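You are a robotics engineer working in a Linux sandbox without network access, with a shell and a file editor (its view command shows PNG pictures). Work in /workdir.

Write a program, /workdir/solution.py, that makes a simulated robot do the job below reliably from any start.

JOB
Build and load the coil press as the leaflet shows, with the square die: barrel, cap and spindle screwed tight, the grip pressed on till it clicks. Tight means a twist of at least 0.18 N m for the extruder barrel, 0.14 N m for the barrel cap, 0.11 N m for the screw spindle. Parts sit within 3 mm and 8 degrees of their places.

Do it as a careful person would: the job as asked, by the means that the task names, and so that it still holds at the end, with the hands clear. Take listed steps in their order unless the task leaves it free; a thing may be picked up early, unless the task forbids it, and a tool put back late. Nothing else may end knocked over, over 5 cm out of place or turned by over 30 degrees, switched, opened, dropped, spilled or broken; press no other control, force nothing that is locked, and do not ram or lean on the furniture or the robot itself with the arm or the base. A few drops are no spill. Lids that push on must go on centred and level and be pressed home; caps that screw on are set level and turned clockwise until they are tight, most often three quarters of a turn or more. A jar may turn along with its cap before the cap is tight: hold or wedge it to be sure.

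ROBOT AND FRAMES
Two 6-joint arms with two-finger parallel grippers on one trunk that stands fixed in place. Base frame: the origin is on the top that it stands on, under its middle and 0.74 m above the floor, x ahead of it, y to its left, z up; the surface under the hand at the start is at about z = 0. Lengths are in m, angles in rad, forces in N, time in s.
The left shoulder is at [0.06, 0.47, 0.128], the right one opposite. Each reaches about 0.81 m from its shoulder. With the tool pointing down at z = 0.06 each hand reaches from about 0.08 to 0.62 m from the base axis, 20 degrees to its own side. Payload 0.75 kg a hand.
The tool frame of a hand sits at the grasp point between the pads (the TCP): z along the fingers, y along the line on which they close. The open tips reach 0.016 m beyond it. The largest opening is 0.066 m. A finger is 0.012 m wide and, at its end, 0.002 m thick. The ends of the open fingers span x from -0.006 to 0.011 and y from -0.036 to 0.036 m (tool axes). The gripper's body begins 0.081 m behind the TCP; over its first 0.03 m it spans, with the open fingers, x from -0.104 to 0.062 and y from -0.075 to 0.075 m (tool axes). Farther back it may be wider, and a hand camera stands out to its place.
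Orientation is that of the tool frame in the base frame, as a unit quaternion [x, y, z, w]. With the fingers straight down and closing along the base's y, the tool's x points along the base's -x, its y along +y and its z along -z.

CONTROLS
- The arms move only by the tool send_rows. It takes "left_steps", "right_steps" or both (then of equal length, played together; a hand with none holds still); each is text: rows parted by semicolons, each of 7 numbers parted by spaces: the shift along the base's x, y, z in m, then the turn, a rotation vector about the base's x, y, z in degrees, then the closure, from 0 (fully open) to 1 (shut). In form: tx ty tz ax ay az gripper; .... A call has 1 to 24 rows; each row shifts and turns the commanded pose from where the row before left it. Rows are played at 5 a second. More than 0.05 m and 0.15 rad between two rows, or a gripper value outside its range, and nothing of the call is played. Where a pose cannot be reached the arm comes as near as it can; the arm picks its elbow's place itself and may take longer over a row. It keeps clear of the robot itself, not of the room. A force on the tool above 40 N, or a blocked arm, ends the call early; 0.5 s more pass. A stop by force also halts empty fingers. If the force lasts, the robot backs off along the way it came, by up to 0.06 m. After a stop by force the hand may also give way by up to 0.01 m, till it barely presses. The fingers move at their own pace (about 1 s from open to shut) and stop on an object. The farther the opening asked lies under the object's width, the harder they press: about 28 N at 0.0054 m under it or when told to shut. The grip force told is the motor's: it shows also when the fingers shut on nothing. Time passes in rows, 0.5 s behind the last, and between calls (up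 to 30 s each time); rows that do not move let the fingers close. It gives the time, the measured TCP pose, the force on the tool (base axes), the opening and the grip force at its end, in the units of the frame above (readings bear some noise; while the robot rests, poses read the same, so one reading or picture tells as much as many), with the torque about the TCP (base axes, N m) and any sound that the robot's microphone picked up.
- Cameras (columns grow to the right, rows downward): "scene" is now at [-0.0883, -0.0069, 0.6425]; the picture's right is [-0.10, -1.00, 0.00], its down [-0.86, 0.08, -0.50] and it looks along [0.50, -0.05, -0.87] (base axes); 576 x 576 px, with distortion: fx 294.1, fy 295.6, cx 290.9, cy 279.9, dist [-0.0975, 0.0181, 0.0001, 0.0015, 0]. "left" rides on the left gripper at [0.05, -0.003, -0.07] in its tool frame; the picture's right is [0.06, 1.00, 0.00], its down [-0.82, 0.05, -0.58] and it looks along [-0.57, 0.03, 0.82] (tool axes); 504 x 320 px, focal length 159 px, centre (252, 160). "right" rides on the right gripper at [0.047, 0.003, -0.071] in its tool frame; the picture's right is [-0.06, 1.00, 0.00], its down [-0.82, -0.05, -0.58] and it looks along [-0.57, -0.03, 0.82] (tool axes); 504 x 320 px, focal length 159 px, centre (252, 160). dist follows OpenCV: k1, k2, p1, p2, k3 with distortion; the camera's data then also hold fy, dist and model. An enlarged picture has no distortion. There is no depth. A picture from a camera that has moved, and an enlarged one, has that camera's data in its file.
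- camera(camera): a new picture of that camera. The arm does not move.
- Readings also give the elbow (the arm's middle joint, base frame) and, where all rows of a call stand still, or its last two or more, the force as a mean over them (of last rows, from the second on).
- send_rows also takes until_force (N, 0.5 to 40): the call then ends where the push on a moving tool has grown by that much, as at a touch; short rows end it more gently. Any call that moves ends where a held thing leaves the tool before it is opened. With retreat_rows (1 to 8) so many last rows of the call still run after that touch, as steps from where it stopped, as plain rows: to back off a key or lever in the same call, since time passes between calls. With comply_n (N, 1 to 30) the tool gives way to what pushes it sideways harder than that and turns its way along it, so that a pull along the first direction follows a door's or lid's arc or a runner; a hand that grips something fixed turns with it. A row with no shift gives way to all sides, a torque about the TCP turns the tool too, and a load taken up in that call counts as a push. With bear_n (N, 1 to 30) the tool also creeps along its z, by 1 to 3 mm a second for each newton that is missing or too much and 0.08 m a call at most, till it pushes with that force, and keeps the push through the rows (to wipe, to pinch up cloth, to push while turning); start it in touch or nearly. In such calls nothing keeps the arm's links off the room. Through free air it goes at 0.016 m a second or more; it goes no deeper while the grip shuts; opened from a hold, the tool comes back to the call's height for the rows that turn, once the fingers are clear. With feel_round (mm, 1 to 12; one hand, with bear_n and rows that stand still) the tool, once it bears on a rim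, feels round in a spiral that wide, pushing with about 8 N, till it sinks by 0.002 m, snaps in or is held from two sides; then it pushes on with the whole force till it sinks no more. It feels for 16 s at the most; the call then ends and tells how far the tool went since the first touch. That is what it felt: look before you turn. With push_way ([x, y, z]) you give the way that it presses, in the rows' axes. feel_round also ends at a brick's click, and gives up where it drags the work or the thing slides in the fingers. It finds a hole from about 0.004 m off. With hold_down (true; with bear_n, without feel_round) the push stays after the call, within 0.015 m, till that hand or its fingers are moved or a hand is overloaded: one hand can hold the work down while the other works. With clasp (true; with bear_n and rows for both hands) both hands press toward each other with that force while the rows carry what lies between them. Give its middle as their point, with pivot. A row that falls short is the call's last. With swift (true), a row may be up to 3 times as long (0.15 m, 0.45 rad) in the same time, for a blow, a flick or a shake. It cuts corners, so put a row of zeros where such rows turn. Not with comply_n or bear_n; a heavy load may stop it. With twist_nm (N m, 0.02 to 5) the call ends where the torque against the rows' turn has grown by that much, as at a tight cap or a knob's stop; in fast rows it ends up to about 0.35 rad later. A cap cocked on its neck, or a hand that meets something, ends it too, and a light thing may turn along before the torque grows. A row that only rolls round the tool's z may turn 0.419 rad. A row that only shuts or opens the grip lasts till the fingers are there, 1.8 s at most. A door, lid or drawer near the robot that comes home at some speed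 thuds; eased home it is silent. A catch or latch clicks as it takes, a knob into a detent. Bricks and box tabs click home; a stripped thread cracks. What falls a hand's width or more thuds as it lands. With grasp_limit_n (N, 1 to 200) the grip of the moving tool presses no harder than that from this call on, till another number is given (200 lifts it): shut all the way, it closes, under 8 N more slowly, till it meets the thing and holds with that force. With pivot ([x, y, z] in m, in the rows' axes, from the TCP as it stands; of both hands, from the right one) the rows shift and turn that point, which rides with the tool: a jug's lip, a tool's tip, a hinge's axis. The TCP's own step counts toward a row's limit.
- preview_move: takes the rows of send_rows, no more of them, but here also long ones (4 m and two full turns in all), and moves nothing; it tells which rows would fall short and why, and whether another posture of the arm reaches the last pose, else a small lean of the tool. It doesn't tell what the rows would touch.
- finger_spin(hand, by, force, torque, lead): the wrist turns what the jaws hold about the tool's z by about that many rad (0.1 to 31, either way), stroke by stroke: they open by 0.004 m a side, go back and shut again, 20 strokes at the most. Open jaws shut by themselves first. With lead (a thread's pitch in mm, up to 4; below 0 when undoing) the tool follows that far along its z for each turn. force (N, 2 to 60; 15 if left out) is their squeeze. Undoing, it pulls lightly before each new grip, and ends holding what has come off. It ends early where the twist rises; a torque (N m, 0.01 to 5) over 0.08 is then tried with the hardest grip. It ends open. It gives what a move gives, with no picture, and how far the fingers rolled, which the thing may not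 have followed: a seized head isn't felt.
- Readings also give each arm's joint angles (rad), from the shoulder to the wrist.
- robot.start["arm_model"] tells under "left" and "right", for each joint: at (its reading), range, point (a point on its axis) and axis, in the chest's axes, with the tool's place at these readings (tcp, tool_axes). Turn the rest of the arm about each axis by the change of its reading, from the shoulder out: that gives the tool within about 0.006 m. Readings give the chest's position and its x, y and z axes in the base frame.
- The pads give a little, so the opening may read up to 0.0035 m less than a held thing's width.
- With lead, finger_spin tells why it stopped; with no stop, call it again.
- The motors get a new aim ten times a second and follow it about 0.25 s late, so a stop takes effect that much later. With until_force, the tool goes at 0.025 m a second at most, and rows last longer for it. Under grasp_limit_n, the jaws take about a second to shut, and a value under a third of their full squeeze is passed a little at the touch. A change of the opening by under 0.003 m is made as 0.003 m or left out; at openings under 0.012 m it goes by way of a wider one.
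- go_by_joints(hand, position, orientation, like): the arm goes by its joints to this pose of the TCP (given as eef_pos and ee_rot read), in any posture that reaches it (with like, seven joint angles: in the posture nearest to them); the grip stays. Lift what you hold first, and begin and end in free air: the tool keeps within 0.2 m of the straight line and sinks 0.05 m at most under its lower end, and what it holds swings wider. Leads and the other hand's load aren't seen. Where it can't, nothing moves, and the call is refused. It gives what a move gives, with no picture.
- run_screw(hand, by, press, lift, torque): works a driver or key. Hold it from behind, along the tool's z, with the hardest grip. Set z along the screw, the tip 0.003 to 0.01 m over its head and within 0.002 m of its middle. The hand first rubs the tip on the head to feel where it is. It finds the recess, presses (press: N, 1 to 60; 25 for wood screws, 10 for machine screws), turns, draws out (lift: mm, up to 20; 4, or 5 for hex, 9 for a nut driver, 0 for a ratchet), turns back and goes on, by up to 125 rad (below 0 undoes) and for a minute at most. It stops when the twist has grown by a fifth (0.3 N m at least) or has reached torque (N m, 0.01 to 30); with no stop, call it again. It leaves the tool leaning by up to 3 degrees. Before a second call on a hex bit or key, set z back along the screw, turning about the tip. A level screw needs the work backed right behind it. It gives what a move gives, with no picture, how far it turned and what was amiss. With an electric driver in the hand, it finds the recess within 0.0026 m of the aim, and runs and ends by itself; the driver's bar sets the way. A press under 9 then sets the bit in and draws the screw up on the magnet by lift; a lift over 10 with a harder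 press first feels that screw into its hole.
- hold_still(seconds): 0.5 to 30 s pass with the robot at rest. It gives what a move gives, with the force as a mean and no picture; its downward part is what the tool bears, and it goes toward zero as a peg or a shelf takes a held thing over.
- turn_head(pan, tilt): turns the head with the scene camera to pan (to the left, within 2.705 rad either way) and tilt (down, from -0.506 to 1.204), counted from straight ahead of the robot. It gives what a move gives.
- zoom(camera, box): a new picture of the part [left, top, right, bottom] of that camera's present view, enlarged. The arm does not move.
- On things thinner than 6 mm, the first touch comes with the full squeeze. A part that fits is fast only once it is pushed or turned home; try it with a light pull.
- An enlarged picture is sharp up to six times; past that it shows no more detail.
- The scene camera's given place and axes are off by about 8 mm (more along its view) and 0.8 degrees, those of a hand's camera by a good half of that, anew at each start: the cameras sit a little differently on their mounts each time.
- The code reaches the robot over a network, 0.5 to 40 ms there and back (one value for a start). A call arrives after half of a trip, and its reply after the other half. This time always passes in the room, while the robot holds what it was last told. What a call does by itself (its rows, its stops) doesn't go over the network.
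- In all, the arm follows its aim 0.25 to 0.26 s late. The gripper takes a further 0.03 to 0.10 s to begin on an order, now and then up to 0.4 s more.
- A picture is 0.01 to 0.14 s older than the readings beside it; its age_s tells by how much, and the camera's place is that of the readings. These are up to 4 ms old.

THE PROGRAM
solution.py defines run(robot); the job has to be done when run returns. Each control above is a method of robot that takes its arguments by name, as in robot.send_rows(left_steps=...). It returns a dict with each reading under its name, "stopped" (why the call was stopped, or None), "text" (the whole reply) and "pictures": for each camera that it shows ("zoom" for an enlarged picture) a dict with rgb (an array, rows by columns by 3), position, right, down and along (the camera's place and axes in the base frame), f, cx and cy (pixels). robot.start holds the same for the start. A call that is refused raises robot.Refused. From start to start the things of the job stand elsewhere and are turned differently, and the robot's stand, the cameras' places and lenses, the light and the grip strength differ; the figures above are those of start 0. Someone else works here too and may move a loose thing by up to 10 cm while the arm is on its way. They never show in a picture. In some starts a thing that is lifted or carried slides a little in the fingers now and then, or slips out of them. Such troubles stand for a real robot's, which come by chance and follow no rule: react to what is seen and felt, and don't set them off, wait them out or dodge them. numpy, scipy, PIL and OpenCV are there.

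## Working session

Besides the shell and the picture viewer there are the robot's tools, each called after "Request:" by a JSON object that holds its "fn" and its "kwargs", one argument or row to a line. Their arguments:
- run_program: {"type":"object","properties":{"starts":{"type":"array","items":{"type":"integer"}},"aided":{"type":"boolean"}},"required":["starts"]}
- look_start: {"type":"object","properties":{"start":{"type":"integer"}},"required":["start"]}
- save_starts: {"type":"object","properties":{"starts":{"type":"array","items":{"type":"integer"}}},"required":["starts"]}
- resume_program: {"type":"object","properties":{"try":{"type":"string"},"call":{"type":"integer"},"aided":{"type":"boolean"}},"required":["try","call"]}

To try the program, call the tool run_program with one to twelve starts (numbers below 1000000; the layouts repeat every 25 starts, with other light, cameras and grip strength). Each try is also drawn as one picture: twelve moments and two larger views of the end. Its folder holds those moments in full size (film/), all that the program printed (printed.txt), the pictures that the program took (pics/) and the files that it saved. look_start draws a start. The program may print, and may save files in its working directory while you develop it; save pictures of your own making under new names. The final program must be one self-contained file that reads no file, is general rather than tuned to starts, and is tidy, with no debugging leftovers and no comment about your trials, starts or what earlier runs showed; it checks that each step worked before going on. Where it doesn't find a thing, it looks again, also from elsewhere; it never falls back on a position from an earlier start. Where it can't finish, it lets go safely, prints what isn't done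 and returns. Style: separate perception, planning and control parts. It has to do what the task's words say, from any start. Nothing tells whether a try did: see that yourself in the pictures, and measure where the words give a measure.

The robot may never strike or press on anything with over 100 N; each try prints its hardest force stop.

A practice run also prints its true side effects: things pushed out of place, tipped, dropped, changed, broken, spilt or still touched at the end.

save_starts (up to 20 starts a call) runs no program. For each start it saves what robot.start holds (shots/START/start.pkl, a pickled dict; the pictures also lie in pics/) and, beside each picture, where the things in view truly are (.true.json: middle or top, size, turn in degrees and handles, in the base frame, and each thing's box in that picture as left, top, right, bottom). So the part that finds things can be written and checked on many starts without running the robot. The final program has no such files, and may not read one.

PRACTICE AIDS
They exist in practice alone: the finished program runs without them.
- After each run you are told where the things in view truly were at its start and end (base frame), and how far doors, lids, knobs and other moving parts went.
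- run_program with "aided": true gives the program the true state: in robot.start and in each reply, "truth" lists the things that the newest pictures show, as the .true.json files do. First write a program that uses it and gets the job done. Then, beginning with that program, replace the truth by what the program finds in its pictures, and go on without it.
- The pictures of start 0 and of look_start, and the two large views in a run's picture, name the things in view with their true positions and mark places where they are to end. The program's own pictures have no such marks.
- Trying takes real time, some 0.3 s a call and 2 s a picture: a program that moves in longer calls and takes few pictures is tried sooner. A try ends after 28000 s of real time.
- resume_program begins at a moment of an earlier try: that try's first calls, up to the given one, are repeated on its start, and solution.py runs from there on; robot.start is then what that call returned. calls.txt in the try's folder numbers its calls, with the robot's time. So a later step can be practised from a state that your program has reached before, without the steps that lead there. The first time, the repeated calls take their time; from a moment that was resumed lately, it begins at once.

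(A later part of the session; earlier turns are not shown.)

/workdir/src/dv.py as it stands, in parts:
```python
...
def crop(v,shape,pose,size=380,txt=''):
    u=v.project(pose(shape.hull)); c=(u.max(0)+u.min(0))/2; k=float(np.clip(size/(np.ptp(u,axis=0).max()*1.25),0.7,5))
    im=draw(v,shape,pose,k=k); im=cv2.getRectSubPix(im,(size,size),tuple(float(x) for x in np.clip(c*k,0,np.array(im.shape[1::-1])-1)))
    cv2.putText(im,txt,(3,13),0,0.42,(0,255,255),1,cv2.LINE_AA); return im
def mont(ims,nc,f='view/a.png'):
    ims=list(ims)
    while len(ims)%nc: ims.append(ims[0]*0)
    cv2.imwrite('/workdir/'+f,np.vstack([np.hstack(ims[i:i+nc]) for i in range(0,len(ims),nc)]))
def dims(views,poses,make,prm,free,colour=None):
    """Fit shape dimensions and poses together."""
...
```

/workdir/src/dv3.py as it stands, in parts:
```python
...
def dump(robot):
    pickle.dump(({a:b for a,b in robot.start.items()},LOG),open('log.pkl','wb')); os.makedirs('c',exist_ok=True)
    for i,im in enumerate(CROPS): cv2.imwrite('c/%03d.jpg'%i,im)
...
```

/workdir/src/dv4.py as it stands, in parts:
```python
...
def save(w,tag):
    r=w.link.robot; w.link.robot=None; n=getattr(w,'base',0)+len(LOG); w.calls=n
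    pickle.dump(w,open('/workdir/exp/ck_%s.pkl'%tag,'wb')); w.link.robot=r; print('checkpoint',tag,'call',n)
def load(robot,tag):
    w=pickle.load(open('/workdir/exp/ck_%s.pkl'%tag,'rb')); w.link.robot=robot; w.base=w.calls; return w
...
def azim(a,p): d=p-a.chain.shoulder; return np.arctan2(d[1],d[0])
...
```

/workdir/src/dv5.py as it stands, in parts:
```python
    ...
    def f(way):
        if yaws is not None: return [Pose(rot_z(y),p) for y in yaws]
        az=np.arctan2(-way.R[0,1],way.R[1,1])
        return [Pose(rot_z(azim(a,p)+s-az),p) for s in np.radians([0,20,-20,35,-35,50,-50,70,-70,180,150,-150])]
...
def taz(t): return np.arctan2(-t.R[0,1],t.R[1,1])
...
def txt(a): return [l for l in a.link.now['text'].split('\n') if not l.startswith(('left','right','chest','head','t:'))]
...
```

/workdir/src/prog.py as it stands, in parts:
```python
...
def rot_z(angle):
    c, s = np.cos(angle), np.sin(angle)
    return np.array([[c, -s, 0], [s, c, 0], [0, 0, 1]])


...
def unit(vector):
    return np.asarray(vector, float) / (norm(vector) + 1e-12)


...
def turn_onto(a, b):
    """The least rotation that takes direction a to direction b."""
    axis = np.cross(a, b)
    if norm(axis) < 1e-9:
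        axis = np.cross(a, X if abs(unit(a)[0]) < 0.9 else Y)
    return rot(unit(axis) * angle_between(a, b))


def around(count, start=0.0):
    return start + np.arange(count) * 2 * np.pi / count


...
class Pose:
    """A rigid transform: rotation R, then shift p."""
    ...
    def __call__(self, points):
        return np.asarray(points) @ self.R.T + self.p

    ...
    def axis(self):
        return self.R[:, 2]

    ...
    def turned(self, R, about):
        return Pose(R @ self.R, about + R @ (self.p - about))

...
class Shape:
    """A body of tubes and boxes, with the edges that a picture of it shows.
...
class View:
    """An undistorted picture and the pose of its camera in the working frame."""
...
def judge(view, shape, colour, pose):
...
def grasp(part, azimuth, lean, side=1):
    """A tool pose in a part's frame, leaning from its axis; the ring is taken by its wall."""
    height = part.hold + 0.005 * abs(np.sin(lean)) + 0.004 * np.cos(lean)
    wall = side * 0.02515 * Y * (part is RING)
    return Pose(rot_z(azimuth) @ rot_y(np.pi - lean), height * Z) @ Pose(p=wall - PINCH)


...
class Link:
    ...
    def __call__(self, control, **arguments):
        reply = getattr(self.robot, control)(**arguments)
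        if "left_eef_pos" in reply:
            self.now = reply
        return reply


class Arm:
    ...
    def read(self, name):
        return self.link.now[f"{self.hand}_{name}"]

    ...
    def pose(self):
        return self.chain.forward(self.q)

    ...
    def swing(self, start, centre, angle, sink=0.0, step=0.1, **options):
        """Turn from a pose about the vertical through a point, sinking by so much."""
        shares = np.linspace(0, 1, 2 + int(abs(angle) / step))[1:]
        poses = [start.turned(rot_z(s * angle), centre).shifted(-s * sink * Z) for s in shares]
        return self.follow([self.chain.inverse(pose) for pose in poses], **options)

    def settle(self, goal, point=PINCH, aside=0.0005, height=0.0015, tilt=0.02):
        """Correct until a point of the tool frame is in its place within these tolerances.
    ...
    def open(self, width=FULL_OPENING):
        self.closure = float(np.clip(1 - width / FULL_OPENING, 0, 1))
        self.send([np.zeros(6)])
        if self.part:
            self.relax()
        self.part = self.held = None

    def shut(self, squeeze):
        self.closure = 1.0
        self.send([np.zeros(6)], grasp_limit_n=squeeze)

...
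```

View /workdir/view/a.png

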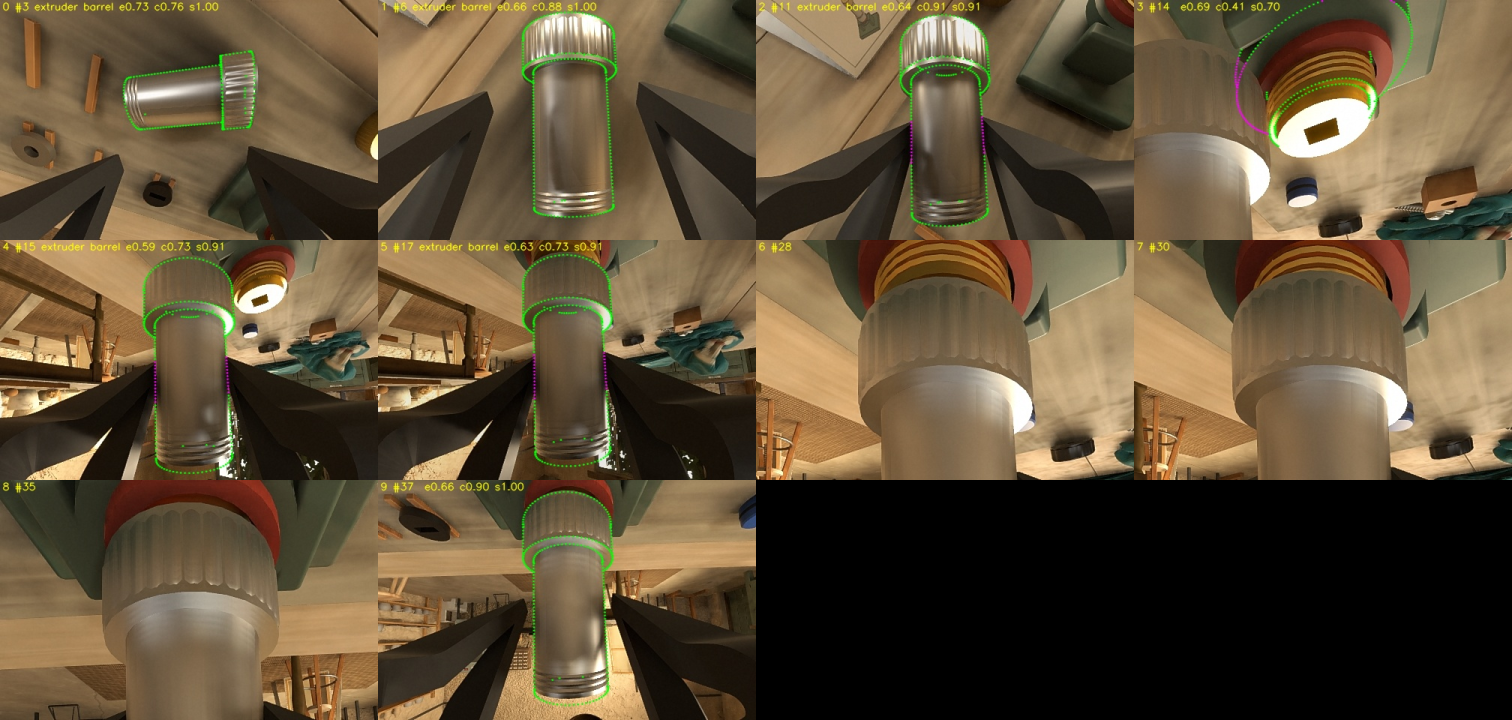

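```bash
cd /workdir; cat >> src/dv5.py <<'E'
def tru(a,*names):
    r=a.link('camera',camera='scene'); T={t['name']:t for t in (r['truth']['things'] if isinstance(r['truth'],dict) else r['truth'])}
    return ' | '.join('%s %s y%.0f t%.0f'%(n[-6:],np.round(np.array(T[n]['centre'])*1000,1),T[n]['yaw'],T[n]['tilt']) for n in names if n in T)
def stroke(w,a,part,z,lean,half,N,sink=.0005,push=2,mid=0):
    S=w.world.places[STAND]; az=azim(a,S.p)+mid; P=Pose(p=S.at(z)); g0=P@grasp(part,az+half,lean)
    cur=taz(a.pose); a.swing(P@grasp(part,cur,lean),S.p,az+half-cur,step=.13); a.settle(g0,aside=.0012,height=.002)
    a.shut(N); F0=np.array(a.read('moment'))@a.pose.axis; f=a.read('finger_force'); o=[]
    for i in range(3):
        st=a.swing(g0.turned(rot_z(-i*2*half/3),S.p),S.p,-2*half/3,sink/3,force=-push*Z); o.append('%.2f/%.2f'%(np.array(a.read('moment'))@a.pose.axis,a.read('moment')[2])+str(st or '')+str(txt(a) or ''))
    e=(a.pose(PINCH)-P@grasp(part,0,lean).__call__(PINCH) if 0 else a.pose(PINCH)-S.p)*1000
    a.part=part; a.open(min(part.width+.014,.066)); print('N',f,'M0 %.2f'%F0,*o,e,tru(a,part.name,'extruder stand'))
E
cat > solution.py <<'E'
import sys; sys.path.insert(0,'/workdir/src')
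from dv5 import *
def run(robot):
    try:
        w=load(robot,'barrel1'); A,a=w.arms; print(tru(a,BARREL.name))
        for i in range(14): stroke(w,a,BARREL,max(.063-i*.0006,.056),.8,.6,8)
        save(w,'barrel2')
    finally: dump(robot)
E
```

```text
(no output)
```

Request:
{"fn": "resume_program", "kwargs": {
  "try": "027_start0",
  "call": 136,
  "aided": true
}}

```text
start 0: the program ran to its end; ended at 412 s after 165 calls; force stops 0; side effects: none; picture: runs/028_start0/film.png
truly, at the start (base frame, m): extruder stand middle [0.53, -0.075, 0.046], turned 90.0 degrees; sealing ring middle [0.49, -0.345, 0.023], turned 90.0 degrees; square die middle [0.58, -0.295, 0.023], turned 90.0 degrees; terracotta clay plug middle [0.366, 0.052, 0.018], turned -136.0 degrees; white clay plug middle [0.351, 0.12, 0.016], turned 93.0 degrees; extruder piston middle [0.573, 0.119, 0.022], turned -99.0 degrees; extruder barrel middle [0.436, -0.255, 0.037], turned -52.0 degrees; barrel cap middle [0.395, -0.042, 0.023], turned 157.0 degrees; screw spindle middle [0.446, 0.288, 0.012], turned 10.0 degrees; black hand grip middle [0.549, 0.27, 0.021], turned 152.0 degrees; coil press leaflet middle [0.207, -0.02, 0.133], turned 91.0 degrees; coil press ware board middle [0.51, -0.075, 0.02], turned 90.0 degrees; strap die middle [0.58, -0.225, 0.023], turned 90.0 degrees; teal t-shirt middle [0.382, 0.415, 0.035], its own corners (two of the hem, then the upper outer ends) [[0.462, 0.409, 0.002], [0.383, 0.389, 0.001], [0.364, 0.513, 0.001], [0.442, 0.342, 0.003]], the middle of its top edge [0.289, 0.467, 0.002], 18% lying open; round die middle [0.58, -0.365, 0.023], turned 90.0 degrees; blue towel middle [0.323, -0.541, 0.019], its own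 corners [[0.266, -0.623, 0.001], [0.216, -0.476, 0.002], [0.312, -0.466, 0.029], [0.437, -0.581, 0.001]], 25% lying open
truly, at the end (base frame, m): extruder stand middle [0.53, -0.075, 0.046], turned 90.0 degrees; sealing ring middle [0.529, -0.074, 0.065], turned 58.0 degrees; terracotta clay plug middle [0.365, 0.052, 0.017], turned -137.0 degrees; white clay plug middle [0.351, 0.12, 0.016], turned 93.0 degrees; extruder piston middle [0.573, 0.119, 0.022], turned -99.0 degrees; extruder barrel middle [0.53, -0.075, 0.114], turned -6.0 degrees; barrel cap middle [0.395, -0.042, 0.023], turned 157.0 degrees; screw spindle middle [0.446, 0.288, 0.012], turned 10.0 degrees; black hand grip middle [0.549, 0.27, 0.021], turned 152.0 degrees; coil press ware board middle [0.51, -0.075, 0.02], turned 90.0 degrees; strap die middle [0.58, -0.225, 0.023], turned 90.0 degrees; coil press leaflet middle [0.207, -0.02, 0.133], turned 91.0 degrees; teal t-shirt middle [0.382, 0.415, 0.035], its own corners (two of the hem, then the upper outer ends) [[0.462, 0.409, 0.002], [0.383, 0.389, 0.001], [0.364, 0.513, 0.001], [0.442, 0.342, 0.003]], the middle of its top edge [0.289, 0.467, 0.002], 18% lying open; folded teal t-shirt middle [0.545, 0.668, 0.031], turned 91.0 degrees; folded teal t-shirt middle [0.537, 0.663, 0.01], turned 89.0 degrees
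barrel [530. -75. 122.] y125 t0
N 7.6 M0 -0.01 0.03/0.13 0.06/0.13 -0.02/0.32 [ -2.37   0.22 106.59] barrel [530. -75. 121.] y52 t0 |  stand [530. -75.  46.] y90 t0
N 8.4 M0 -0.10 0.03/0.09 0.07/0.13 0.11/0.25 [ -0.87   0.5  106.59] barrel [530. -75. 120.] y-9 t0 |  stand [530. -75.  46.] y90 t0
N 8.5 M0 -0.11 0.08/0.07 0.09/0.17 0.11/0.26 [  0.46   0.59 107.8 ] barrel [530. -75. 120.] y-69 t0 |  stand [530. -75.  46.] y90 t0
N 8.2 M0 -0.05 0.01/0.08 0.09/0.14 0.10/0.21 [ -0.53   0.39 106.27] barrel [530. -75. 119.] y-129 t0 |  stand [530. -75.  46.] y90 t0
N 7.8 M0 0.00 0.05/0.18 0.12/0.13 0.14/0.29 [ -0.52   0.25 105.19] barrel [530. -75. 119.] y171 t0 |  stand [530. -75.  46.] y90 t0
N 8.0 M0 -0.02 0.03/0.16 0.07/0.14 0.09/0.27 [ -1.26   0.43 103.62] barrel [530. -75. 118.] y111 t0 |  stand [530. -75.  46.] y90 t0
N 8.4 M0 -0.14 -0.00/0.16 0.02/0.20 0.05/0.27 [ -0.93   0.27 104.34] barrel [530. -75. 118.] y51 t0 |  stand [530. -75.  46.] y90 t0
N 7.2 M0 0.05 0.13/0.10 0.15/0.18 0.11/0.28 [ -2.27   0.39 107.18] barrel [530. -75. 117.] y-9 t0 |  stand [530. -75.  46.] y90 t0
N 7.9 M0 0.03 0.03/0.15 0.08/0.15 0.09/0.29 [ -0.99   0.46 103.32] barrel [530. -75. 117.] y-69 t0 |  stand [530. -75.  46.] y90 t0
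N 7.5 M0 -0.06 0.01/0.14 0.08/0.13 0.10/0.28 [ -2.14  -0.07 101.07] barrel [530. -75. 116.] y-129 t0 |  stand [530. -75.  46.] y90 t0
N 7.1 M0 -0.05 -0.02/0.08 0.09/0.13 0.07/0.26 [ -0.8    0.18 101.24] barrel [530. -75. 116.] y171 t0 |  stand [530. -75.  46.] y90 t0
N 8.1 M0 0.04 0.04/0.12 0.06/0.15 0.03/0.27 [-2.85 -0.15 99.88] barrel [530. -75. 115.] y113 t0 |  stand [530. -75.  46.] y90 t0
N 8.2 M0 -0.09 0.03/0.13 0.06/0.18 0.05/0.31 [-1.58 -0.02 99.75] barrel [530. -75. 115.] y52 t0 |  stand [530. -75.  46.] y90 t0
N 7.8 M0 0.03 0.15/0.09 0.13/0.16 0.06/0.34 [ -3.04  -0.16 105.46] barrel [530. -75. 114.] y-6 t0 |  stand [530. -75.  46.] y90 t0
checkpoint barrel2 call 301
```

```bash
cd /workdir; cat > solution.py <<'E'
import sys; sys.path.insert(0,'/workdir/src')
from dv5 import *
def run(robot):
    try:
        w=load(robot,'barrel2'); A,a=w.arms
        for N in (4,4,4,4,6,6,8,8): stroke(w,a,BARREL,.055,.8,.6,N,0)
        save(w,'barrel3')
        for N in (12,12,18,28,28): stroke(w,a,BARREL,.055,.8,.6,N,0)
    finally: dump(robot)
E
```

```text
(no output)
```

Request:
{"fn": "resume_program", "kwargs": {
  "try": "028_start0",
  "call": 301,
  "aided": true
}}

```text
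start 0: the program ran to its end; ended at 604 s after 149 calls; force stops 0; side effects: none; picture: runs/029_start0/film.png
truly, at the start (base frame, m): extruder stand middle [0.53, -0.075, 0.046], turned 90.0 degrees; sealing ring middle [0.49, -0.345, 0.023], turned 90.0 degrees; square die middle [0.58, -0.295, 0.023], turned 90.0 degrees; terracotta clay plug middle [0.366, 0.052, 0.018], turned -136.0 degrees; white clay plug middle [0.351, 0.12, 0.016], turned 93.0 degrees; extruder piston middle [0.573, 0.119, 0.022], turned -99.0 degrees; extruder barrel middle [0.436, -0.255, 0.037], turned -52.0 degrees; barrel cap middle [0.395, -0.042, 0.023], turned 157.0 degrees; screw spindle middle [0.446, 0.288, 0.012], turned 10.0 degrees; black hand grip middle [0.549, 0.27, 0.021], turned 152.0 degrees; coil press leaflet middle [0.207, -0.02, 0.133], turned 91.0 degrees; coil press ware board middle [0.51, -0.075, 0.02], turned 90.0 degrees; strap die middle [0.58, -0.225, 0.023], turned 90.0 degrees; teal t-shirt middle [0.382, 0.415, 0.035], its own corners (two of the hem, then the upper outer ends) [[0.462, 0.409, 0.002], [0.383, 0.389, 0.001], [0.364, 0.513, 0.001], [0.442, 0.342, 0.003]], the middle of its top edge [0.289, 0.467, 0.002], 18% lying open; round die middle [0.58, -0.365, 0.023], turned 90.0 degrees; blue towel middle [0.323, -0.541, 0.019], its own corners [[0.266, -0.623, 0.001], [0.216, -0.476, 0.002], [0.312, -0.466, 0.029], [0.437, -0.581, 0.001]], 25% lying open
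truly, at the end (base frame, m): extruder stand middle [0.53, -0.076, 0.046], turned 89.0 degrees; sealing ring middle [0.529, -0.074, 0.064], turned 56.0 degrees; terracotta clay plug middle [0.365, 0.052, 0.017], turned -138.0 degrees; white clay plug middle [0.351, 0.12, 0.016], turned 93.0 degrees; extruder piston middle [0.573, 0.119, 0.022], turned -99.0 degrees; extruder barrel middle [0.53, -0.076, 0.114], turned -13.0 degrees; barrel cap middle [0.395, -0.042, 0.023], turned 157.0 degrees; screw spindle middle [0.446, 0.288, 0.012], turned 10.0 degrees; black hand grip middle [0.549, 0.271, 0.02], turned 152.0 degrees; coil press ware board middle [0.51, -0.075, 0.02], turned 90.0 degrees; strap die middle [0.58, -0.225, 0.023], turned 90.0 degrees; coil press leaflet middle [0.207, -0.02, 0.133], turned 91.0 degrees; teal t-shirt middle [0.382, 0.415, 0.035], its own corners (two of the hem, then the upper outer ends) [[0.462, 0.409, 0.002], [0.383, 0.389, 0.001], [0.364, 0.513, 0.001], [0.442, 0.342, 0.003]], the middle of its top edge [0.289, 0.467, 0.002], 18% lying open; folded teal t-shirt middle [0.545, 0.668, 0.031], turned 91.0 degrees; folded teal t-shirt middle [0.537, 0.663, 0.01], turned 89.0 degrees
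N 3.3 M0 -0.03 -0.05/0.19 -0.03/0.21 -0.06/0.35 [-2.39  0.16 98.2 ] barrel [530. -75. 114.] y-8 t0 |  stand [530. -75.  46.] y90 t0
N 5.5 M0 -0.02 0.01/-0.04 -0.01/0.08 -0.02/0.29 [-2.25  0.16 93.65] barrel [530. -75. 114.] y-8 t0 |  stand [530. -75.  46.] y90 t0
N 5.2 M0 -0.08 0.06/0.14 -0.05/0.07stopped in row 4 (right hand): the held thing left the tool; the commanded pose is now the measured one['stopped in row 4 (right hand): the held thing left the tool; the commanded pose is now the measured one'] -0.06/0.24 [ -0.77   0.31 107.47] barrel [530. -75. 114.] y-9 t0 |  stand [530. -75.  46.] y90 t0
N 3.2 M0 -0.00 -0.07/-0.13stopped in row 4 (right hand): the held thing left the tool; the commanded pose is now the measured one['stopped in row 4 (right hand): the held thing left the tool; the commanded pose is now the measured one'] 0.03/0.20 0.02/0.25 [ -1.25   0.33 106.33] barrel [530. -75. 114.] y-9 t0 |  stand [530. -75.  46.] y90 t0
N 8.2 M0 -0.06 -0.07/0.18 -0.03/0.29 0.03/0.28 [ -1.5    0.13 100.02] barrel [530. -75. 114.] y-9 t0 |  stand [530. -75.  46.] y90 t0
N 6.3 M0 -0.08 -0.02/0.23 -0.05/0.32 0.07/0.25 [-3.62 -0.14 97.69] barrel [530. -75. 114.] y-10 t0 |  stand [530. -75.  46.] y90 t0
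N 8.0 M0 -0.01 -0.05/0.27 0.03/0.26 0.03/0.28 [-3.05 -0.05 94.57] barrel [530. -75. 114.] y-10 t0 |  stand [530. -75.  46.] y90 t0
N 8.6 M0 0.06 -0.04/0.27 -0.03/0.32 0.03/0.25 [-1.93 -0.03 94.45] barrel [530. -75. 114.] y-10 t0 |  stand [530. -75.  46.] y90 t0
checkpoint barrel3 call 396
N 10.7 M0 -0.02 -0.10/0.39 -0.04/0.37 0.01/0.34 [-3.02 -0.   99.64] barrel [530. -75. 114.] y-10 t0 |  stand [530. -75.  46.] y90 t0
N 10.6 M0 -0.05 -0.04/0.32 -0.02/0.33 -0.04/0.34 [-2.29  0.32 94.35] barrel [530. -75. 114.] y-10 t0 |  stand [530. -75.  46.] y90 t0
N 15.8 M0 -0.12 -0.02/0.34 -0.11/0.39 0.10/0.29 [ -0.33   0.2  100.05] barrel [530. -75. 114.] y-11 t0 |  stand [530. -75.  46.] y90 t0
N 27.3 M0 -0.12 -0.14/0.61 -0.21/0.60 0.05/0.43 [ -3.35  -0.06 101.59] barrel [530. -75. 114.] y-12 t0 |  stand [530. -75.  46.] y90 t0
N 28.1 M0 0.14 -0.11/0.58 -0.16/0.74 0.05/0.35 [ -2.23  -0.04 104.06] barrel [530. -76. 114.] y-13 t0 |  stand [530. -76.  46.] y89 t0
```

```bash
cd /workdir; cat > sl.py <<'E'
import sys,pickle,glob; sys.path.insert(0,'/workdir/src')
from dv5 import *
np.set_printoptions(precision=1)
d=sorted(glob.glob('/workdir/runs/%03d_*'%int(sys.argv[1])))[0]; w=pickle.load(open('/workdir/exp/ck_%s.pkl'%sys.argv[2],'rb')); a=w.arms[1]; S=w.world.places[STAND]
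st,log=pickle.load(open(d+'/log.pkl','rb'))
for i,(n,k,r) in list(enumerate(log))[int(sys.argv[3]):int(sys.argv[4])]:
    if 'left_eef_pos' not in r or n!='send_rows': continue
    w.link.now=r; P=a.pose; W=np.array([[float(x) for x in v.split()] for v in k['right_steps'].split(';')])
    print(i,len(W),W[:,:3].sum(0)*1e3,'az%.0f lean%.1f yz%.1f'%(np.degrees(taz(P)),np.degrees(np.arccos(-P.axis[2])),np.degrees(P.R[2,1])),(P(PINCH)-S.p)*1e3,'F',np.round(r['right_wrist_force']).astype(int),'M',np.round(np.array(r['right_moment'])*100).astype(int),'op%.1f'%(r['right_opening']*1e3))
E
python3 sl.py 28 barrel1 60 86; echo; python3 sl.py 29 barrel1 125 150
```

```text
60 2 [-1.8 -0.5 -0.7] az75 lean45.9 yz0.5 [  1.7   1.  108.7] F [2 3 4] M [-4 -7 -3] op55.5
61 2 [-1.  -1.4 -1.6] az75 lean45.1 yz1.0 [ -0.2  -1.  106.8] F [-9 -4  0] M [ 14 -23 -19] op55.5
62 2 [0.4 2.9 1.5] az75 lean45.4 yz0.6 [  0.8   0.4 107.4] F [-10  -7   1] M [-11  27  17] op55.5
63 2 [-1.5 -0.1 -0.5] az76 lean45.6 yz0.6 [ -0.3   1.2 107.7] F [-9 -5  0] M [ -1 -31 -21] op55.5
64 2 [ 1.4 -1.1  0.4] az75 lean44.7 yz0.8 [  0.1  -0.7 107.2] F [-15  -8  -1] M [ 13 -16 -12] op55.5
65 2 [1.1 1.4 1.6] az75 lean45.2 yz0.8 [  0.1   0.5 108.7] F [-11  -6   2] M [-21  20  20] op55.5
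66 1 [0. 0. 0.] az76 lean45.4 yz0.4 [  0.6   1.7 109.2] F [-10  -5   2] M [ -4 -31 -12] op41.8
67 5 [-7.  -2.   8.2] az51 lean45.6 yz0.2 [ -0.6  -0.7 104.5] F [16 10  2] M [-11  28  16] op40.7
68 5 [  1.8   4.7 -11. ] az28 lean45.3 yz0.4 [ -1.3  -0.3 104.3] F [-11 -11   0] M [ 35 -16  20] op40.3
69 5 [-0.   3.2  2.4] az5 lean45.4 yz0.4 [ -0.9   0.3 104.3] F [-10 -13   1] M [34 -2 27] op40.3
70 1 [0. 0. 0.] az5 lean45.6 yz0.2 [ -0.2  -1.  103.3] F [ -9 -13   0] M [22 -2 19] op55.5
72 11 [ 6.1 -6.8  2.5] az75 lean46.2 yz0.2 [  1.    1.5 111.7] F [-18  -9  -1] M [  5 -25 -22] op55.5
73 2 [-0.5 -1.9 -4.7] az75 lean45.8 yz-0.0 [  1.    0.1 110.1] F [-9 -5  2] M [ 15 -11 -17] op55.5
74 2 [-0.7 -0.  -2.8] az75 lean45.2 yz0.7 [  0.8  -1.2 105. ] F [-19 -10  -2] M [ 14 -21 -26] op55.5
75 2 [-0.3  2.   3.2] az75 lean45.3 yz0.5 [  1.1   0.1 107.6] F [-17  -8  -2] M [  3 -26 -22] op55.5
76 2 [-1.1  0.4 -0.9] az75 lean45.5 yz0.4 [  1.8   0.3 107.9] F [-1 -2  4] M [-20  20  29] op55.5
77 2 [-1.3 -0.1 -0.8] az75 lean45.3 yz0.8 [  1.    0.6 107.4] F [-8 -4  0] M [ 16 -22 -20] op55.5
78 2 [-2.9 -1.5 11.9] az74 lean44.8 yz1.0 [-2.8 -0.2 96.2] F [18 10 -2] M [-12  20  18] op55.5
79 2 [ 3.8 -2.2 10.8] az74 lean46.1 yz-0.2 [  0.5   0.4 107. ] F [19 12 -1] M [-11  19  19] op55.5
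80 1 [0. 0. 0.] az74 lean46.2 yz-0.2 [  0.1   0.3 107.4] F [14  9  1] M [-9 23 13] op41.4
81 5 [-5.3  3.  -3.1] az51 lean45.6 yz-0.0 [ -1.1  -1.2 106.8] F [17 11  0] M [-6 40 10] op41.1
82 5 [  1.8   4.7 -11. ] az28 lean45.3 yz-0.3 [ -2.4  -1.1 107. ] F [-11 -12   0] M [44  0 18] op40.3
83 5 [-0.   3.2  2.4] az6 lean45.7 yz-0.6 [ -2.3   0.4 107.2] F [-12 -15   0] M [42  5 28] op40.3
84 1 [0. 0. 0.] az5 lean45.8 yz-0.8 [ -1.4   0.3 109.1] F [-12 -15  -2] M [21 -6 19] op55.5

125 11 [ 5.7 -7.9  1.6] az74 lean46.7 yz0.1 [  2.2   0.1 107.6] F [-16  -8  -2] M [ -2 -28 -17] op55.5
126 2 [-3.5  1.5 -4.5] az75 lean45.3 yz0.5 [  1.3  -0.2 104.4] F [-18 -11  -2] M [ 16 -20 -24] op55.5
127 2 [-1.3  0.8 -0.7] az75 lean45.8 yz0.3 [  0.7   1.7 105.7] F [-8 -5  1] M [ -1 -26 -23] op55.5
128 2 [ 0.7 -3.  -2.4] az75 lean45.7 yz0.2 [  0.2   1.4 104.7] F [4 3 4] M [-6 13  9] op55.5
129 2 [ 0.8 -1.2 -1.4] az75 lean45.7 yz0.3 [  0.7   0.4 104.2] F [0 1 4] M [-11  -5   8] op55.5
130 1 [0. 0. 0.] az75 lean45.7 yz0.5 [  0.3   0.8 103.3] F [3 1 8] M [-27  25  35] op41.4
131 5 [-5.9  2.4 16.4] az52 lean45.6 yz-0.6 [ -0.6  -0.6 102.2] F [17 12  0] M [ 8 45 61] op41.4
132 5 [  1.7   4.7 -11. ] az29 lean45.5 yz-0.8 [ -2.4  -1.2 101.7] F [-12 -12   2] M [32  2 60] op40.7
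133 5 [-0.   3.2  2.4] az5 lean45.2 yz-0.3 [ -3.4  -0.1 101.6] F [-15 -17   0] M [49 10 43] op40.3
134 1 [0. 0. 0.] az5 lean45.5 yz-0.5 [ -2.   -0.5 100.7] F [-6 -6  3] M [-18  20 -25] op56.2
136 11 [ 7.8 -7.4  1.3] az74 lean46.5 yz0.4 [  2.6   1.5 107.9] F [-18  -8  -1] M [ -1 -26 -27] op56.2
137 2 [ -5.   -3.7 -11. ] az75 lean45.4 yz0.8 [-1.3 -1.5 99.8] F [4 3 4] M [ 5  2 -4] op56.2
138 2 [3.1 4.7 9.5] az75 lean45.7 yz0.4 [  1.8   0.6 106.7] F [-17 -11  -1] M [ 16 -20 -19] op56.2
139 2 [-3.2 -2.  -9.2] az75 lean45.1 yz0.6 [-0.2 -1.7 98. ] F [6 2 4] M [-7 31 18] op56.2
140 2 [-0.5  2.  17.5] az74 lean45.6 yz0.1 [ 1.   1.6 98.9] F [16  9  0] M [-20  20  26] op56.2
141 2 [ 0.6 -3.8  4.3] az74 lean45.5 yz0.4 [-0.7  0.8 97.8] F [20 12 -1] M [-14  18  23] op56.2
142 2 [-0.3 -1.   5.3] az74 lean46.2 yz0.1 [  0.4  -0.7 103.5] F [19 13 -2] M [ -4 -21 -16] op56.2
143 1 [0. 0. 0.] az74 lean45.8 yz0.1 [ -0.6  -1.7 102.8] F [15 10  0] M [ 1 43 23] op41.4
144 5 [-3.7  4.9 -1.8] az52 lean45.4 yz-0.5 [ -0.    0.4 102.6] F [20 10  0] M [ 3 51 58] op41.4
145 5 [  1.7   4.7 -11. ] az29 lean45.4 yz-1.1 [ -1.5  -0.7 102.6] F [-13 -14   0] M [54  5 74] op40.7
146 5 [-0.   3.2  2.4] az5 lean45.8 yz-0.8 [ -2.2  -0.  104.1] F [-14 -17   0] M [40  6 35] op40.7
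147 1 [0. 0. 0.] az5 lean46.3 yz-0.9 [ -0.8  -0.3 105.8] F [ -9 -13   0] M [ 6  6 -3] op55.5
```

```bash
cd /workdir; cat jl.py; python3 jl.py 28 right 58 86
```

```text
import sys; sys.path.insert(0,'src')
from dv import *
np.set_printoptions(precision=1, suppress=True, linewidth=220, formatter={'float':lambda x:'%5.1f'%x})
d=sorted(glob.glob('/workdir/runs/%03d_*'%int(sys.argv[1])))[0]; h=sys.argv[2]; a,b=int(sys.argv[3]),int(sys.argv[4])
st,log=pickle.load(open(d+'/log.pkl','rb'))
ch=Chain(st if 'arm_model' in st else pickle.load(open('shots/0/start.pkl','rb')),h)
rp=lambda r:Pose(Rotation.from_quat(r[h+'_ee_rot']).as_matrix(),r[h+'_eef_pos'])
C=rp(st); pc=ch.inverse(C); pq=pc; pj=np.array(st[h+'_joint angles'])[JOINTS]
for i,(n,k,r) in enumerate(log):
    if 'left_eef_pos' not in r: continue
    for w in (k.get(h+'_steps') or '').split(';'):
        if w: v=np.array(w.split(),float); C=Pose(rot(np.radians(v[3:6]))@C.R,C.p+v[:3])
    if r['stopped']: C=rp(r)
    c=ch.inverse(C); q=ch.inverse(rp(r)); j=np.array(r[h+'_joint angles'])[JOINTS]
    if a<=i<b: print(i,'dc',(c-pc)*1e3,'dq',(q-pq)*1e3,'c-q',(c-q)*1e3,'j-q',(j-q)*1e3)
    pc,pq,pj=c,q,j
58 dc [ -1.0   0.1  -2.5  -2.8   8.0  12.1] dq [ -0.9   4.5 -12.2 -16.1  22.4  16.1] c-q [  7.9  -0.7  13.6 -17.6 -33.9   6.1] j-q [  0.6  -0.2   1.9  -1.8  -1.8   1.5]
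59 dc [ -0.9  -0.1   0.1  13.6  -9.2 -11.8] dq [  0.2  -1.5   3.2  10.7 -12.6  -5.5] c-q [  6.8   0.7  10.5 -14.7 -30.5  -0.3] j-q [ -0.6   1.3  -3.3  -1.5   2.8   1.0]
60 dc [ -0.7  -0.0   0.1   0.1  11.2  -2.1] dq [ -1.3   1.0  -1.0   8.3  -0.5  -7.3] c-q [  7.4  -0.3  11.5 -22.9 -18.8   5.0] j-q [ -1.3   0.4  -0.4   0.3   1.3   0.3]
61 dc [  0.0   0.2  -0.2 -11.7   7.9  10.9] dq [ -1.4   0.3  -0.8 -11.2  14.7  11.1] c-q [  8.8  -0.4  12.1 -23.4 -25.6   4.7] j-q [  0.1   0.0   0.4  -0.5   0.6  -2.8]
62 dc [  4.0  -0.2   0.2   8.2 -12.3 -12.4] dq [  2.6   0.2  -0.5   0.1  -9.6  -2.2] c-q [ 10.3  -0.8  12.8 -15.2 -28.3  -5.4] j-q [ -0.5  -0.2  -1.1  -0.6   1.2  -1.6]
63 dc [  0.0  -0.0   0.0   0.0   7.8  -0.9] dq [ -0.4   0.8  -0.6   9.0   5.4 -12.4] c-q [ 10.7  -1.5  13.4 -24.2 -26.0   6.1] j-q [ -0.1  -1.0  -0.6  -2.6   0.7   1.8]
64 dc [  0.0   0.1  -4.8 -15.4   0.4  20.3] dq [  0.9  -0.5  -4.9 -24.5   5.1  27.4] c-q [  9.8  -0.9  13.5 -15.2 -30.7  -1.1] j-q [ -1.0   1.5  -0.7   0.8   2.6  -1.6]
65 dc [ -0.0  -0.1   0.2  12.1  -8.3 -14.0] dq [ -1.5   1.5  -3.2  13.3   3.6 -12.4] c-q [ 11.2  -2.5  16.9 -16.3 -42.6  -2.7] j-q [  0.5   0.1   0.5  -2.4  -3.0   0.8]
66 dc [  0.0   0.0   0.0   0.0   0.0   0.0] dq [  2.2   0.6  -1.6  -0.9  -5.5  -5.1] c-q [  9.0  -3.1  18.5 -15.4 -37.1   2.4] j-q [ -0.7  -0.5   2.1   2.5  -2.5  -3.1]
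67 dc [107.9 -129.5 205.2 -355.3 -347.1 639.5] dq [108.9 -112.3 208.3 -330.9 -374.8 608.2] c-q [  7.9 -20.3  15.3 -39.8  -9.4  33.7] j-q [ -0.7  -0.2   1.8   5.3  -0.7  -7.4]
68 dc [124.0  37.4 -24.5 -808.4  28.5 1104.9] dq [126.9   1.0  -3.5 -814.7   7.8 1105.5] c-q [  5.1  16.0  -5.7 -33.5  11.3  33.1] j-q [ -0.5   0.8   0.2  -0.9  -1.5   1.1]
69 dc [103.1  99.6 -170.7 -307.6 332.0 585.5] dq [106.6 100.5 -169.5 -338.9 332.8 610.5] c-q [  1.6  15.1  -6.9  -2.3  10.4   8.0] j-q [ -1.1  -0.7   1.8  -0.1  -1.3   0.6]
70 dc [  0.0   0.0   0.0   0.0   0.0   0.0] dq [  0.6   2.7   1.0 -12.2   3.6  13.7] c-q [  1.0  12.4  -7.8  10.0   6.8  -5.7] j-q [ -1.8   0.6  -1.2   1.2   0.0  -2.1]
72 dc [-337.7 -15.0   1.4 1485.6 -26.3 -2340.9] dq [-343.1  -4.0 -16.1 1513.7   6.9 -2345.0] c-q [  6.5   1.5   9.7 -18.2 -26.4  -1.6] j-q [ -0.6  -0.4  -0.1  -2.5   0.1   1.0]
73 dc [  0.0   4.9  -0.5 -17.6   6.2  13.3] dq [ -0.7   0.4   0.7  -8.7   2.4  -0.5] c-q [  7.3   5.9   8.5 -27.1 -22.7  12.3] j-q [  0.1   0.2  -0.8  -2.8   1.7   1.5]
74 dc [ -0.0   4.5  -0.5  -0.0   3.9   3.2] dq [ -1.7   8.3  -2.3  -5.3   6.7  10.7] c-q [  8.9   2.1  10.3 -21.8 -25.5   4.9] j-q [  0.8   0.9  -0.5  -0.5   2.0  -1.2]
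75 dc [ -0.0  -0.5  -5.0  13.4   4.2 -16.9] dq [ -0.3   3.6 -14.3  -1.2  13.5  -5.5] c-q [  9.2  -1.9  19.5  -7.2 -34.7  -6.6] j-q [ -0.9   1.3  -0.3  -1.4   0.5   1.3]
76 dc [  2.9   0.2  -0.3  -8.6   1.8  15.9] dq [  0.1  -0.5   1.4   2.3  -5.6   1.2] c-q [ 12.0  -1.2  17.8 -18.1 -27.3   8.1] j-q [ -1.0   1.8  -1.7  -1.7   2.1   0.1]
77 dc [  1.1   0.1  -0.1  -4.5   5.8   6.2] dq [ -0.1   2.6  -3.8   0.2   7.7   2.9] c-q [ 13.2  -3.7  21.5 -22.9 -29.2  11.4] j-q [  1.1  -0.8   2.2  -1.9  -1.5   2.1]
78 dc [  4.2 -43.8  46.7  14.0 -43.5 -18.3] dq [  7.6  -5.0  42.5   2.4 -38.2  -0.3] c-q [  9.8 -42.5  25.7 -11.4 -34.5  -6.5] j-q [  0.6   0.2  -2.3  -2.3   1.6   0.5]
79 dc [ -7.5 -15.7   0.7  13.1  -8.2 -18.9] dq [ -2.9 -12.5  -3.8  12.7  -7.6 -19.4] c-q [  5.2 -45.6  30.2 -11.0 -35.1  -6.1] j-q [  1.5  -1.3   1.5  -1.0  -2.8   0.8]
80 dc [  0.0   0.0   0.0   0.0   0.0   0.0] dq [ -0.6  -1.5   1.7   2.6   1.1  -1.7] c-q [  5.8 -44.1  28.5 -13.6 -36.2  -4.3] j-q [  0.1  -0.7   1.8  -0.7  -1.9  -0.4]
81 dc [112.9 -83.6 150.9 -391.0 -304.2 667.2] dq [107.8 -100.9 167.2 -356.4 -328.5 626.5] c-q [ 11.0 -26.8  12.2 -48.3 -11.9  36.4] j-q [  0.3   0.2   0.6  -2.3   1.6   1.1]
82 dc [125.6  39.0 -27.0 -811.3  37.3 1103.1] dq [133.4   1.6  -6.1 -840.0  20.8 1131.7] c-q [  3.1  10.6  -8.7 -19.5   4.6   7.8] j-q [ -0.1   0.6  -0.3   1.8  -2.2  -3.6]
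83 dc [103.6 103.6 -176.4 -300.2 338.7 572.4] dq [106.3 103.3 -171.4 -321.5 331.2 580.1] c-q [  0.3  10.9 -13.7   1.8  12.1   0.1] j-q [ -0.5   0.3   0.1   0.3   0.6  -0.7]
84 dc [  0.0   0.0   0.0   0.0   0.0   0.0] dq [ -0.2   1.4  -8.1   0.4   7.5  -5.5] c-q [  0.5   9.5  -5.6   1.4   4.6   5.6] j-q [ -0.3  -0.1   1.2  -0.1   0.1  -0.2]
```

```bash
cd /workdir
ls runs/027_start0/pics | head -30; python3 - <<'E'
import cv2,glob,numpy as np
F=sorted(glob.glob('/workdir/runs/027_start0/pics/*zoom*.png')); print(len(F))
ims=[cv2.resize(cv2.imread(F[i]),None,fx=1.5,fy=1.5,interpolation=cv2.INTER_CUBIC) for i in (-10,-9,-5,-1)]
cv2.imwrite('/workdir/view/a.png',np.vstack([np.hstack(ims[:2]),np.hstack(ims[2:])]))
E
```

```text
126_zoom.json
126_zoom.png
129_zoom.json
129_zoom.png
133_zoom.json
133_zoom.png
139_zoom.json
139_zoom.png
143_zoom.json
143_zoom.png
144_zoom.json
144_zoom.png
146_zoom.json
146_zoom.png
158_zoom.json
158_zoom.png
160_zoom.json
160_zoom.png
165_zoom.json
165_zoom.png
168_zoom.json
168_zoom.png
11
```

View /workdir/view/a.png

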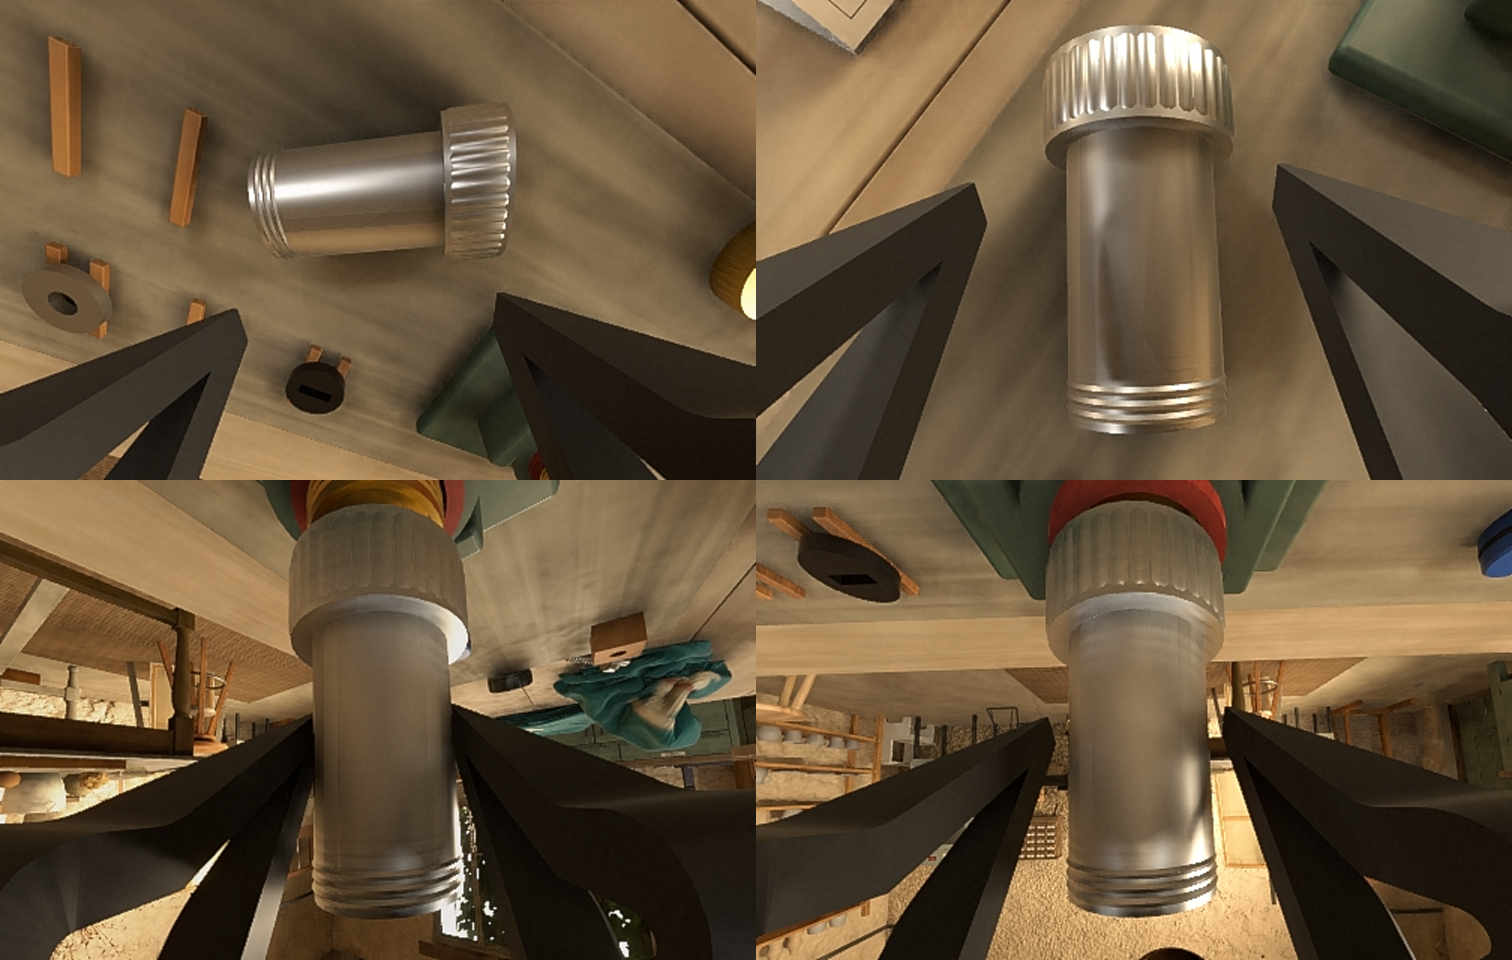

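```bash
cd /workdir; cat >> src/dv5.py <<'E'
def loadview(f):
    j=json.load(open(f[:-4]+'.json')); j=dict(j); j['rgb']=cv2.imread(f)[:,:,::-1].copy(); return View(j)
E
cat > exp/f1.py <<'E'
import sys; sys.path.insert(0,'/workdir/src')
from dv5 import *
F=sorted(glob.glob('/workdir/runs/027_start0/pics/*zoom*.png')); print(json.load(open(F[1][:-4]+'.json')).keys())
V=[loadview(F[i]) for i in (1,2,3,5,6,10)]; P=[]
for v in V:
    best=None
    for d in (.09,.12,.16):
        c=v.pose.p+unit(v.ray(v.size/2))*d; g=[Pose(turn_onto(Z,ax),c-ax*.047) for a in around(16) for e in (-.4,0,.4) for ax in [unit(v.pose.R@[np.cos(a),np.sin(a),e])]]
        s=prog._l(v,BARREL.shape,'steel',g,.04) if 0 else dv3._locate(v,BARREL.shape,'steel',g,.04)
        if not best or s.score>best.score: best=s
    P.append(best.pose); print(round(best.edges,2),end=' ')
mk=lambda o:Shape(tubes=[(0,o.hc,22.1,o.rc-.1),(18,95,17.3,min(o.rt,o.rtop))],flanks=[(0,o.hc,o.rc),(o.hc,85,o.rt)],circles=[(0,o.r0),(o.hc,o.r1),(o.hc,o.rt),(95,o.rtop)])
prm,sh,P2=dims(V,P,mk,dict(hc=21,rc=26.7,rt=21,rtop=21,r0=26.7,r1=26.7),['hc','rc','rt','rtop','r0','r1']); print(prm,[round(judge(v,sh,None,p).edges,2) for v,p in zip(V,P2)])
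mont([crop(v,sh,p,500) for v,p in zip(V,P2)],3)
E
python3 exp/f1.py
```

```text
dict_keys(['position', 'right', 'down', 'along', 'f', 'cx', 'cy', 'age_s'])
0.57 0.66 0.62 0.61 0.63 0.59 {'hc': 21.73, 'rc': 27.87, 'rt': 21.36, 'rtop': 21.32, 'r0': 27.9, 'r1': 27.37} [0.61, 0.73, 0.76, 0.72, 0.77, 0.77]
```

View /workdir/view/a.png

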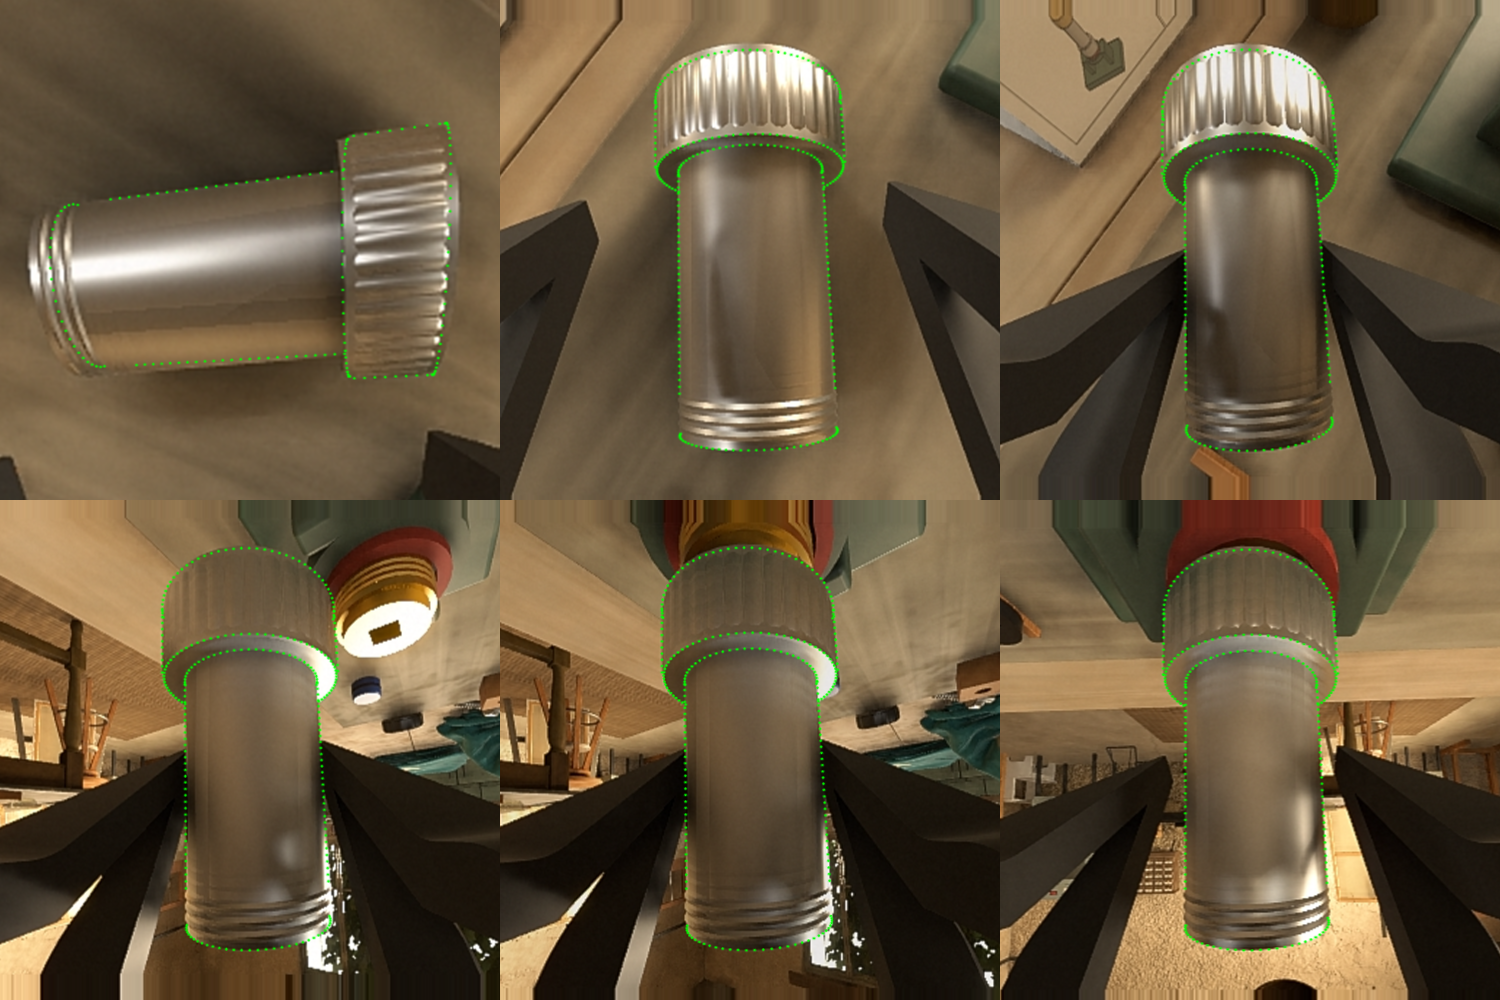

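```bash
cd /workdir; sed -i 's/for i in (1,2,3,5,6,10)/for i in (5,6,10)/' exp/f1.py; python3 exp/f1.py; python3 - <<'E'
import json,glob
for f in sorted(glob.glob('/workdir/shots/[01]/pics/000_scene.true.json'))[:1]:
    for t in json.load(open(f))['things']: print(t['name'],t['size'],t['foot_top_z'])
E
```

```text
dict_keys(['position', 'right', 'down', 'along', 'f', 'cx', 'cy', 'age_s'])
0.61 0.63 0.59 {'hc': 23.12, 'rc': 27.44, 'rt': 20.95, 'rtop': 20.98, 'r0': 26.88, 'r1': 26.9} [0.8, 0.85, 0.85]
extruder stand [0.15, 0.11, 0.068] [0.012, 0.08]
sealing ring [0.056, 0.056, 0.005] [0.02, 0.025]
square die [0.037, 0.037, 0.009] [0.018, 0.027]
terracotta clay plug [0.032, 0.032, 0.024] [-0.004, 0.04]
white clay plug [0.032, 0.032, 0.024] [-0.006, 0.038]
extruder piston [0.032, 0.032, 0.02] [0.012, 0.032]
extruder barrel [0.054, 0.054, 0.095] [0.006, 0.068]
barrel cap [0.053, 0.053, 0.022] [0.012, 0.034]
screw spindle [0.028, 0.028, 0.078] [-0.01, 0.034]
black hand grip [0.056, 0.056, 0.02] [-0.004, 0.046]
coil press leaflet [0.42, 0.193, 0.265] [0.0, 0.265]
coil press ware board [0.68, 0.26, 0.04] [0.0, 0.04]
strap die [0.037, 0.036, 0.009] [0.018, 0.027]Traceback (most recent call last):
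  File "<stdin>", line 3, in <module>
KeyError: 'size'
```

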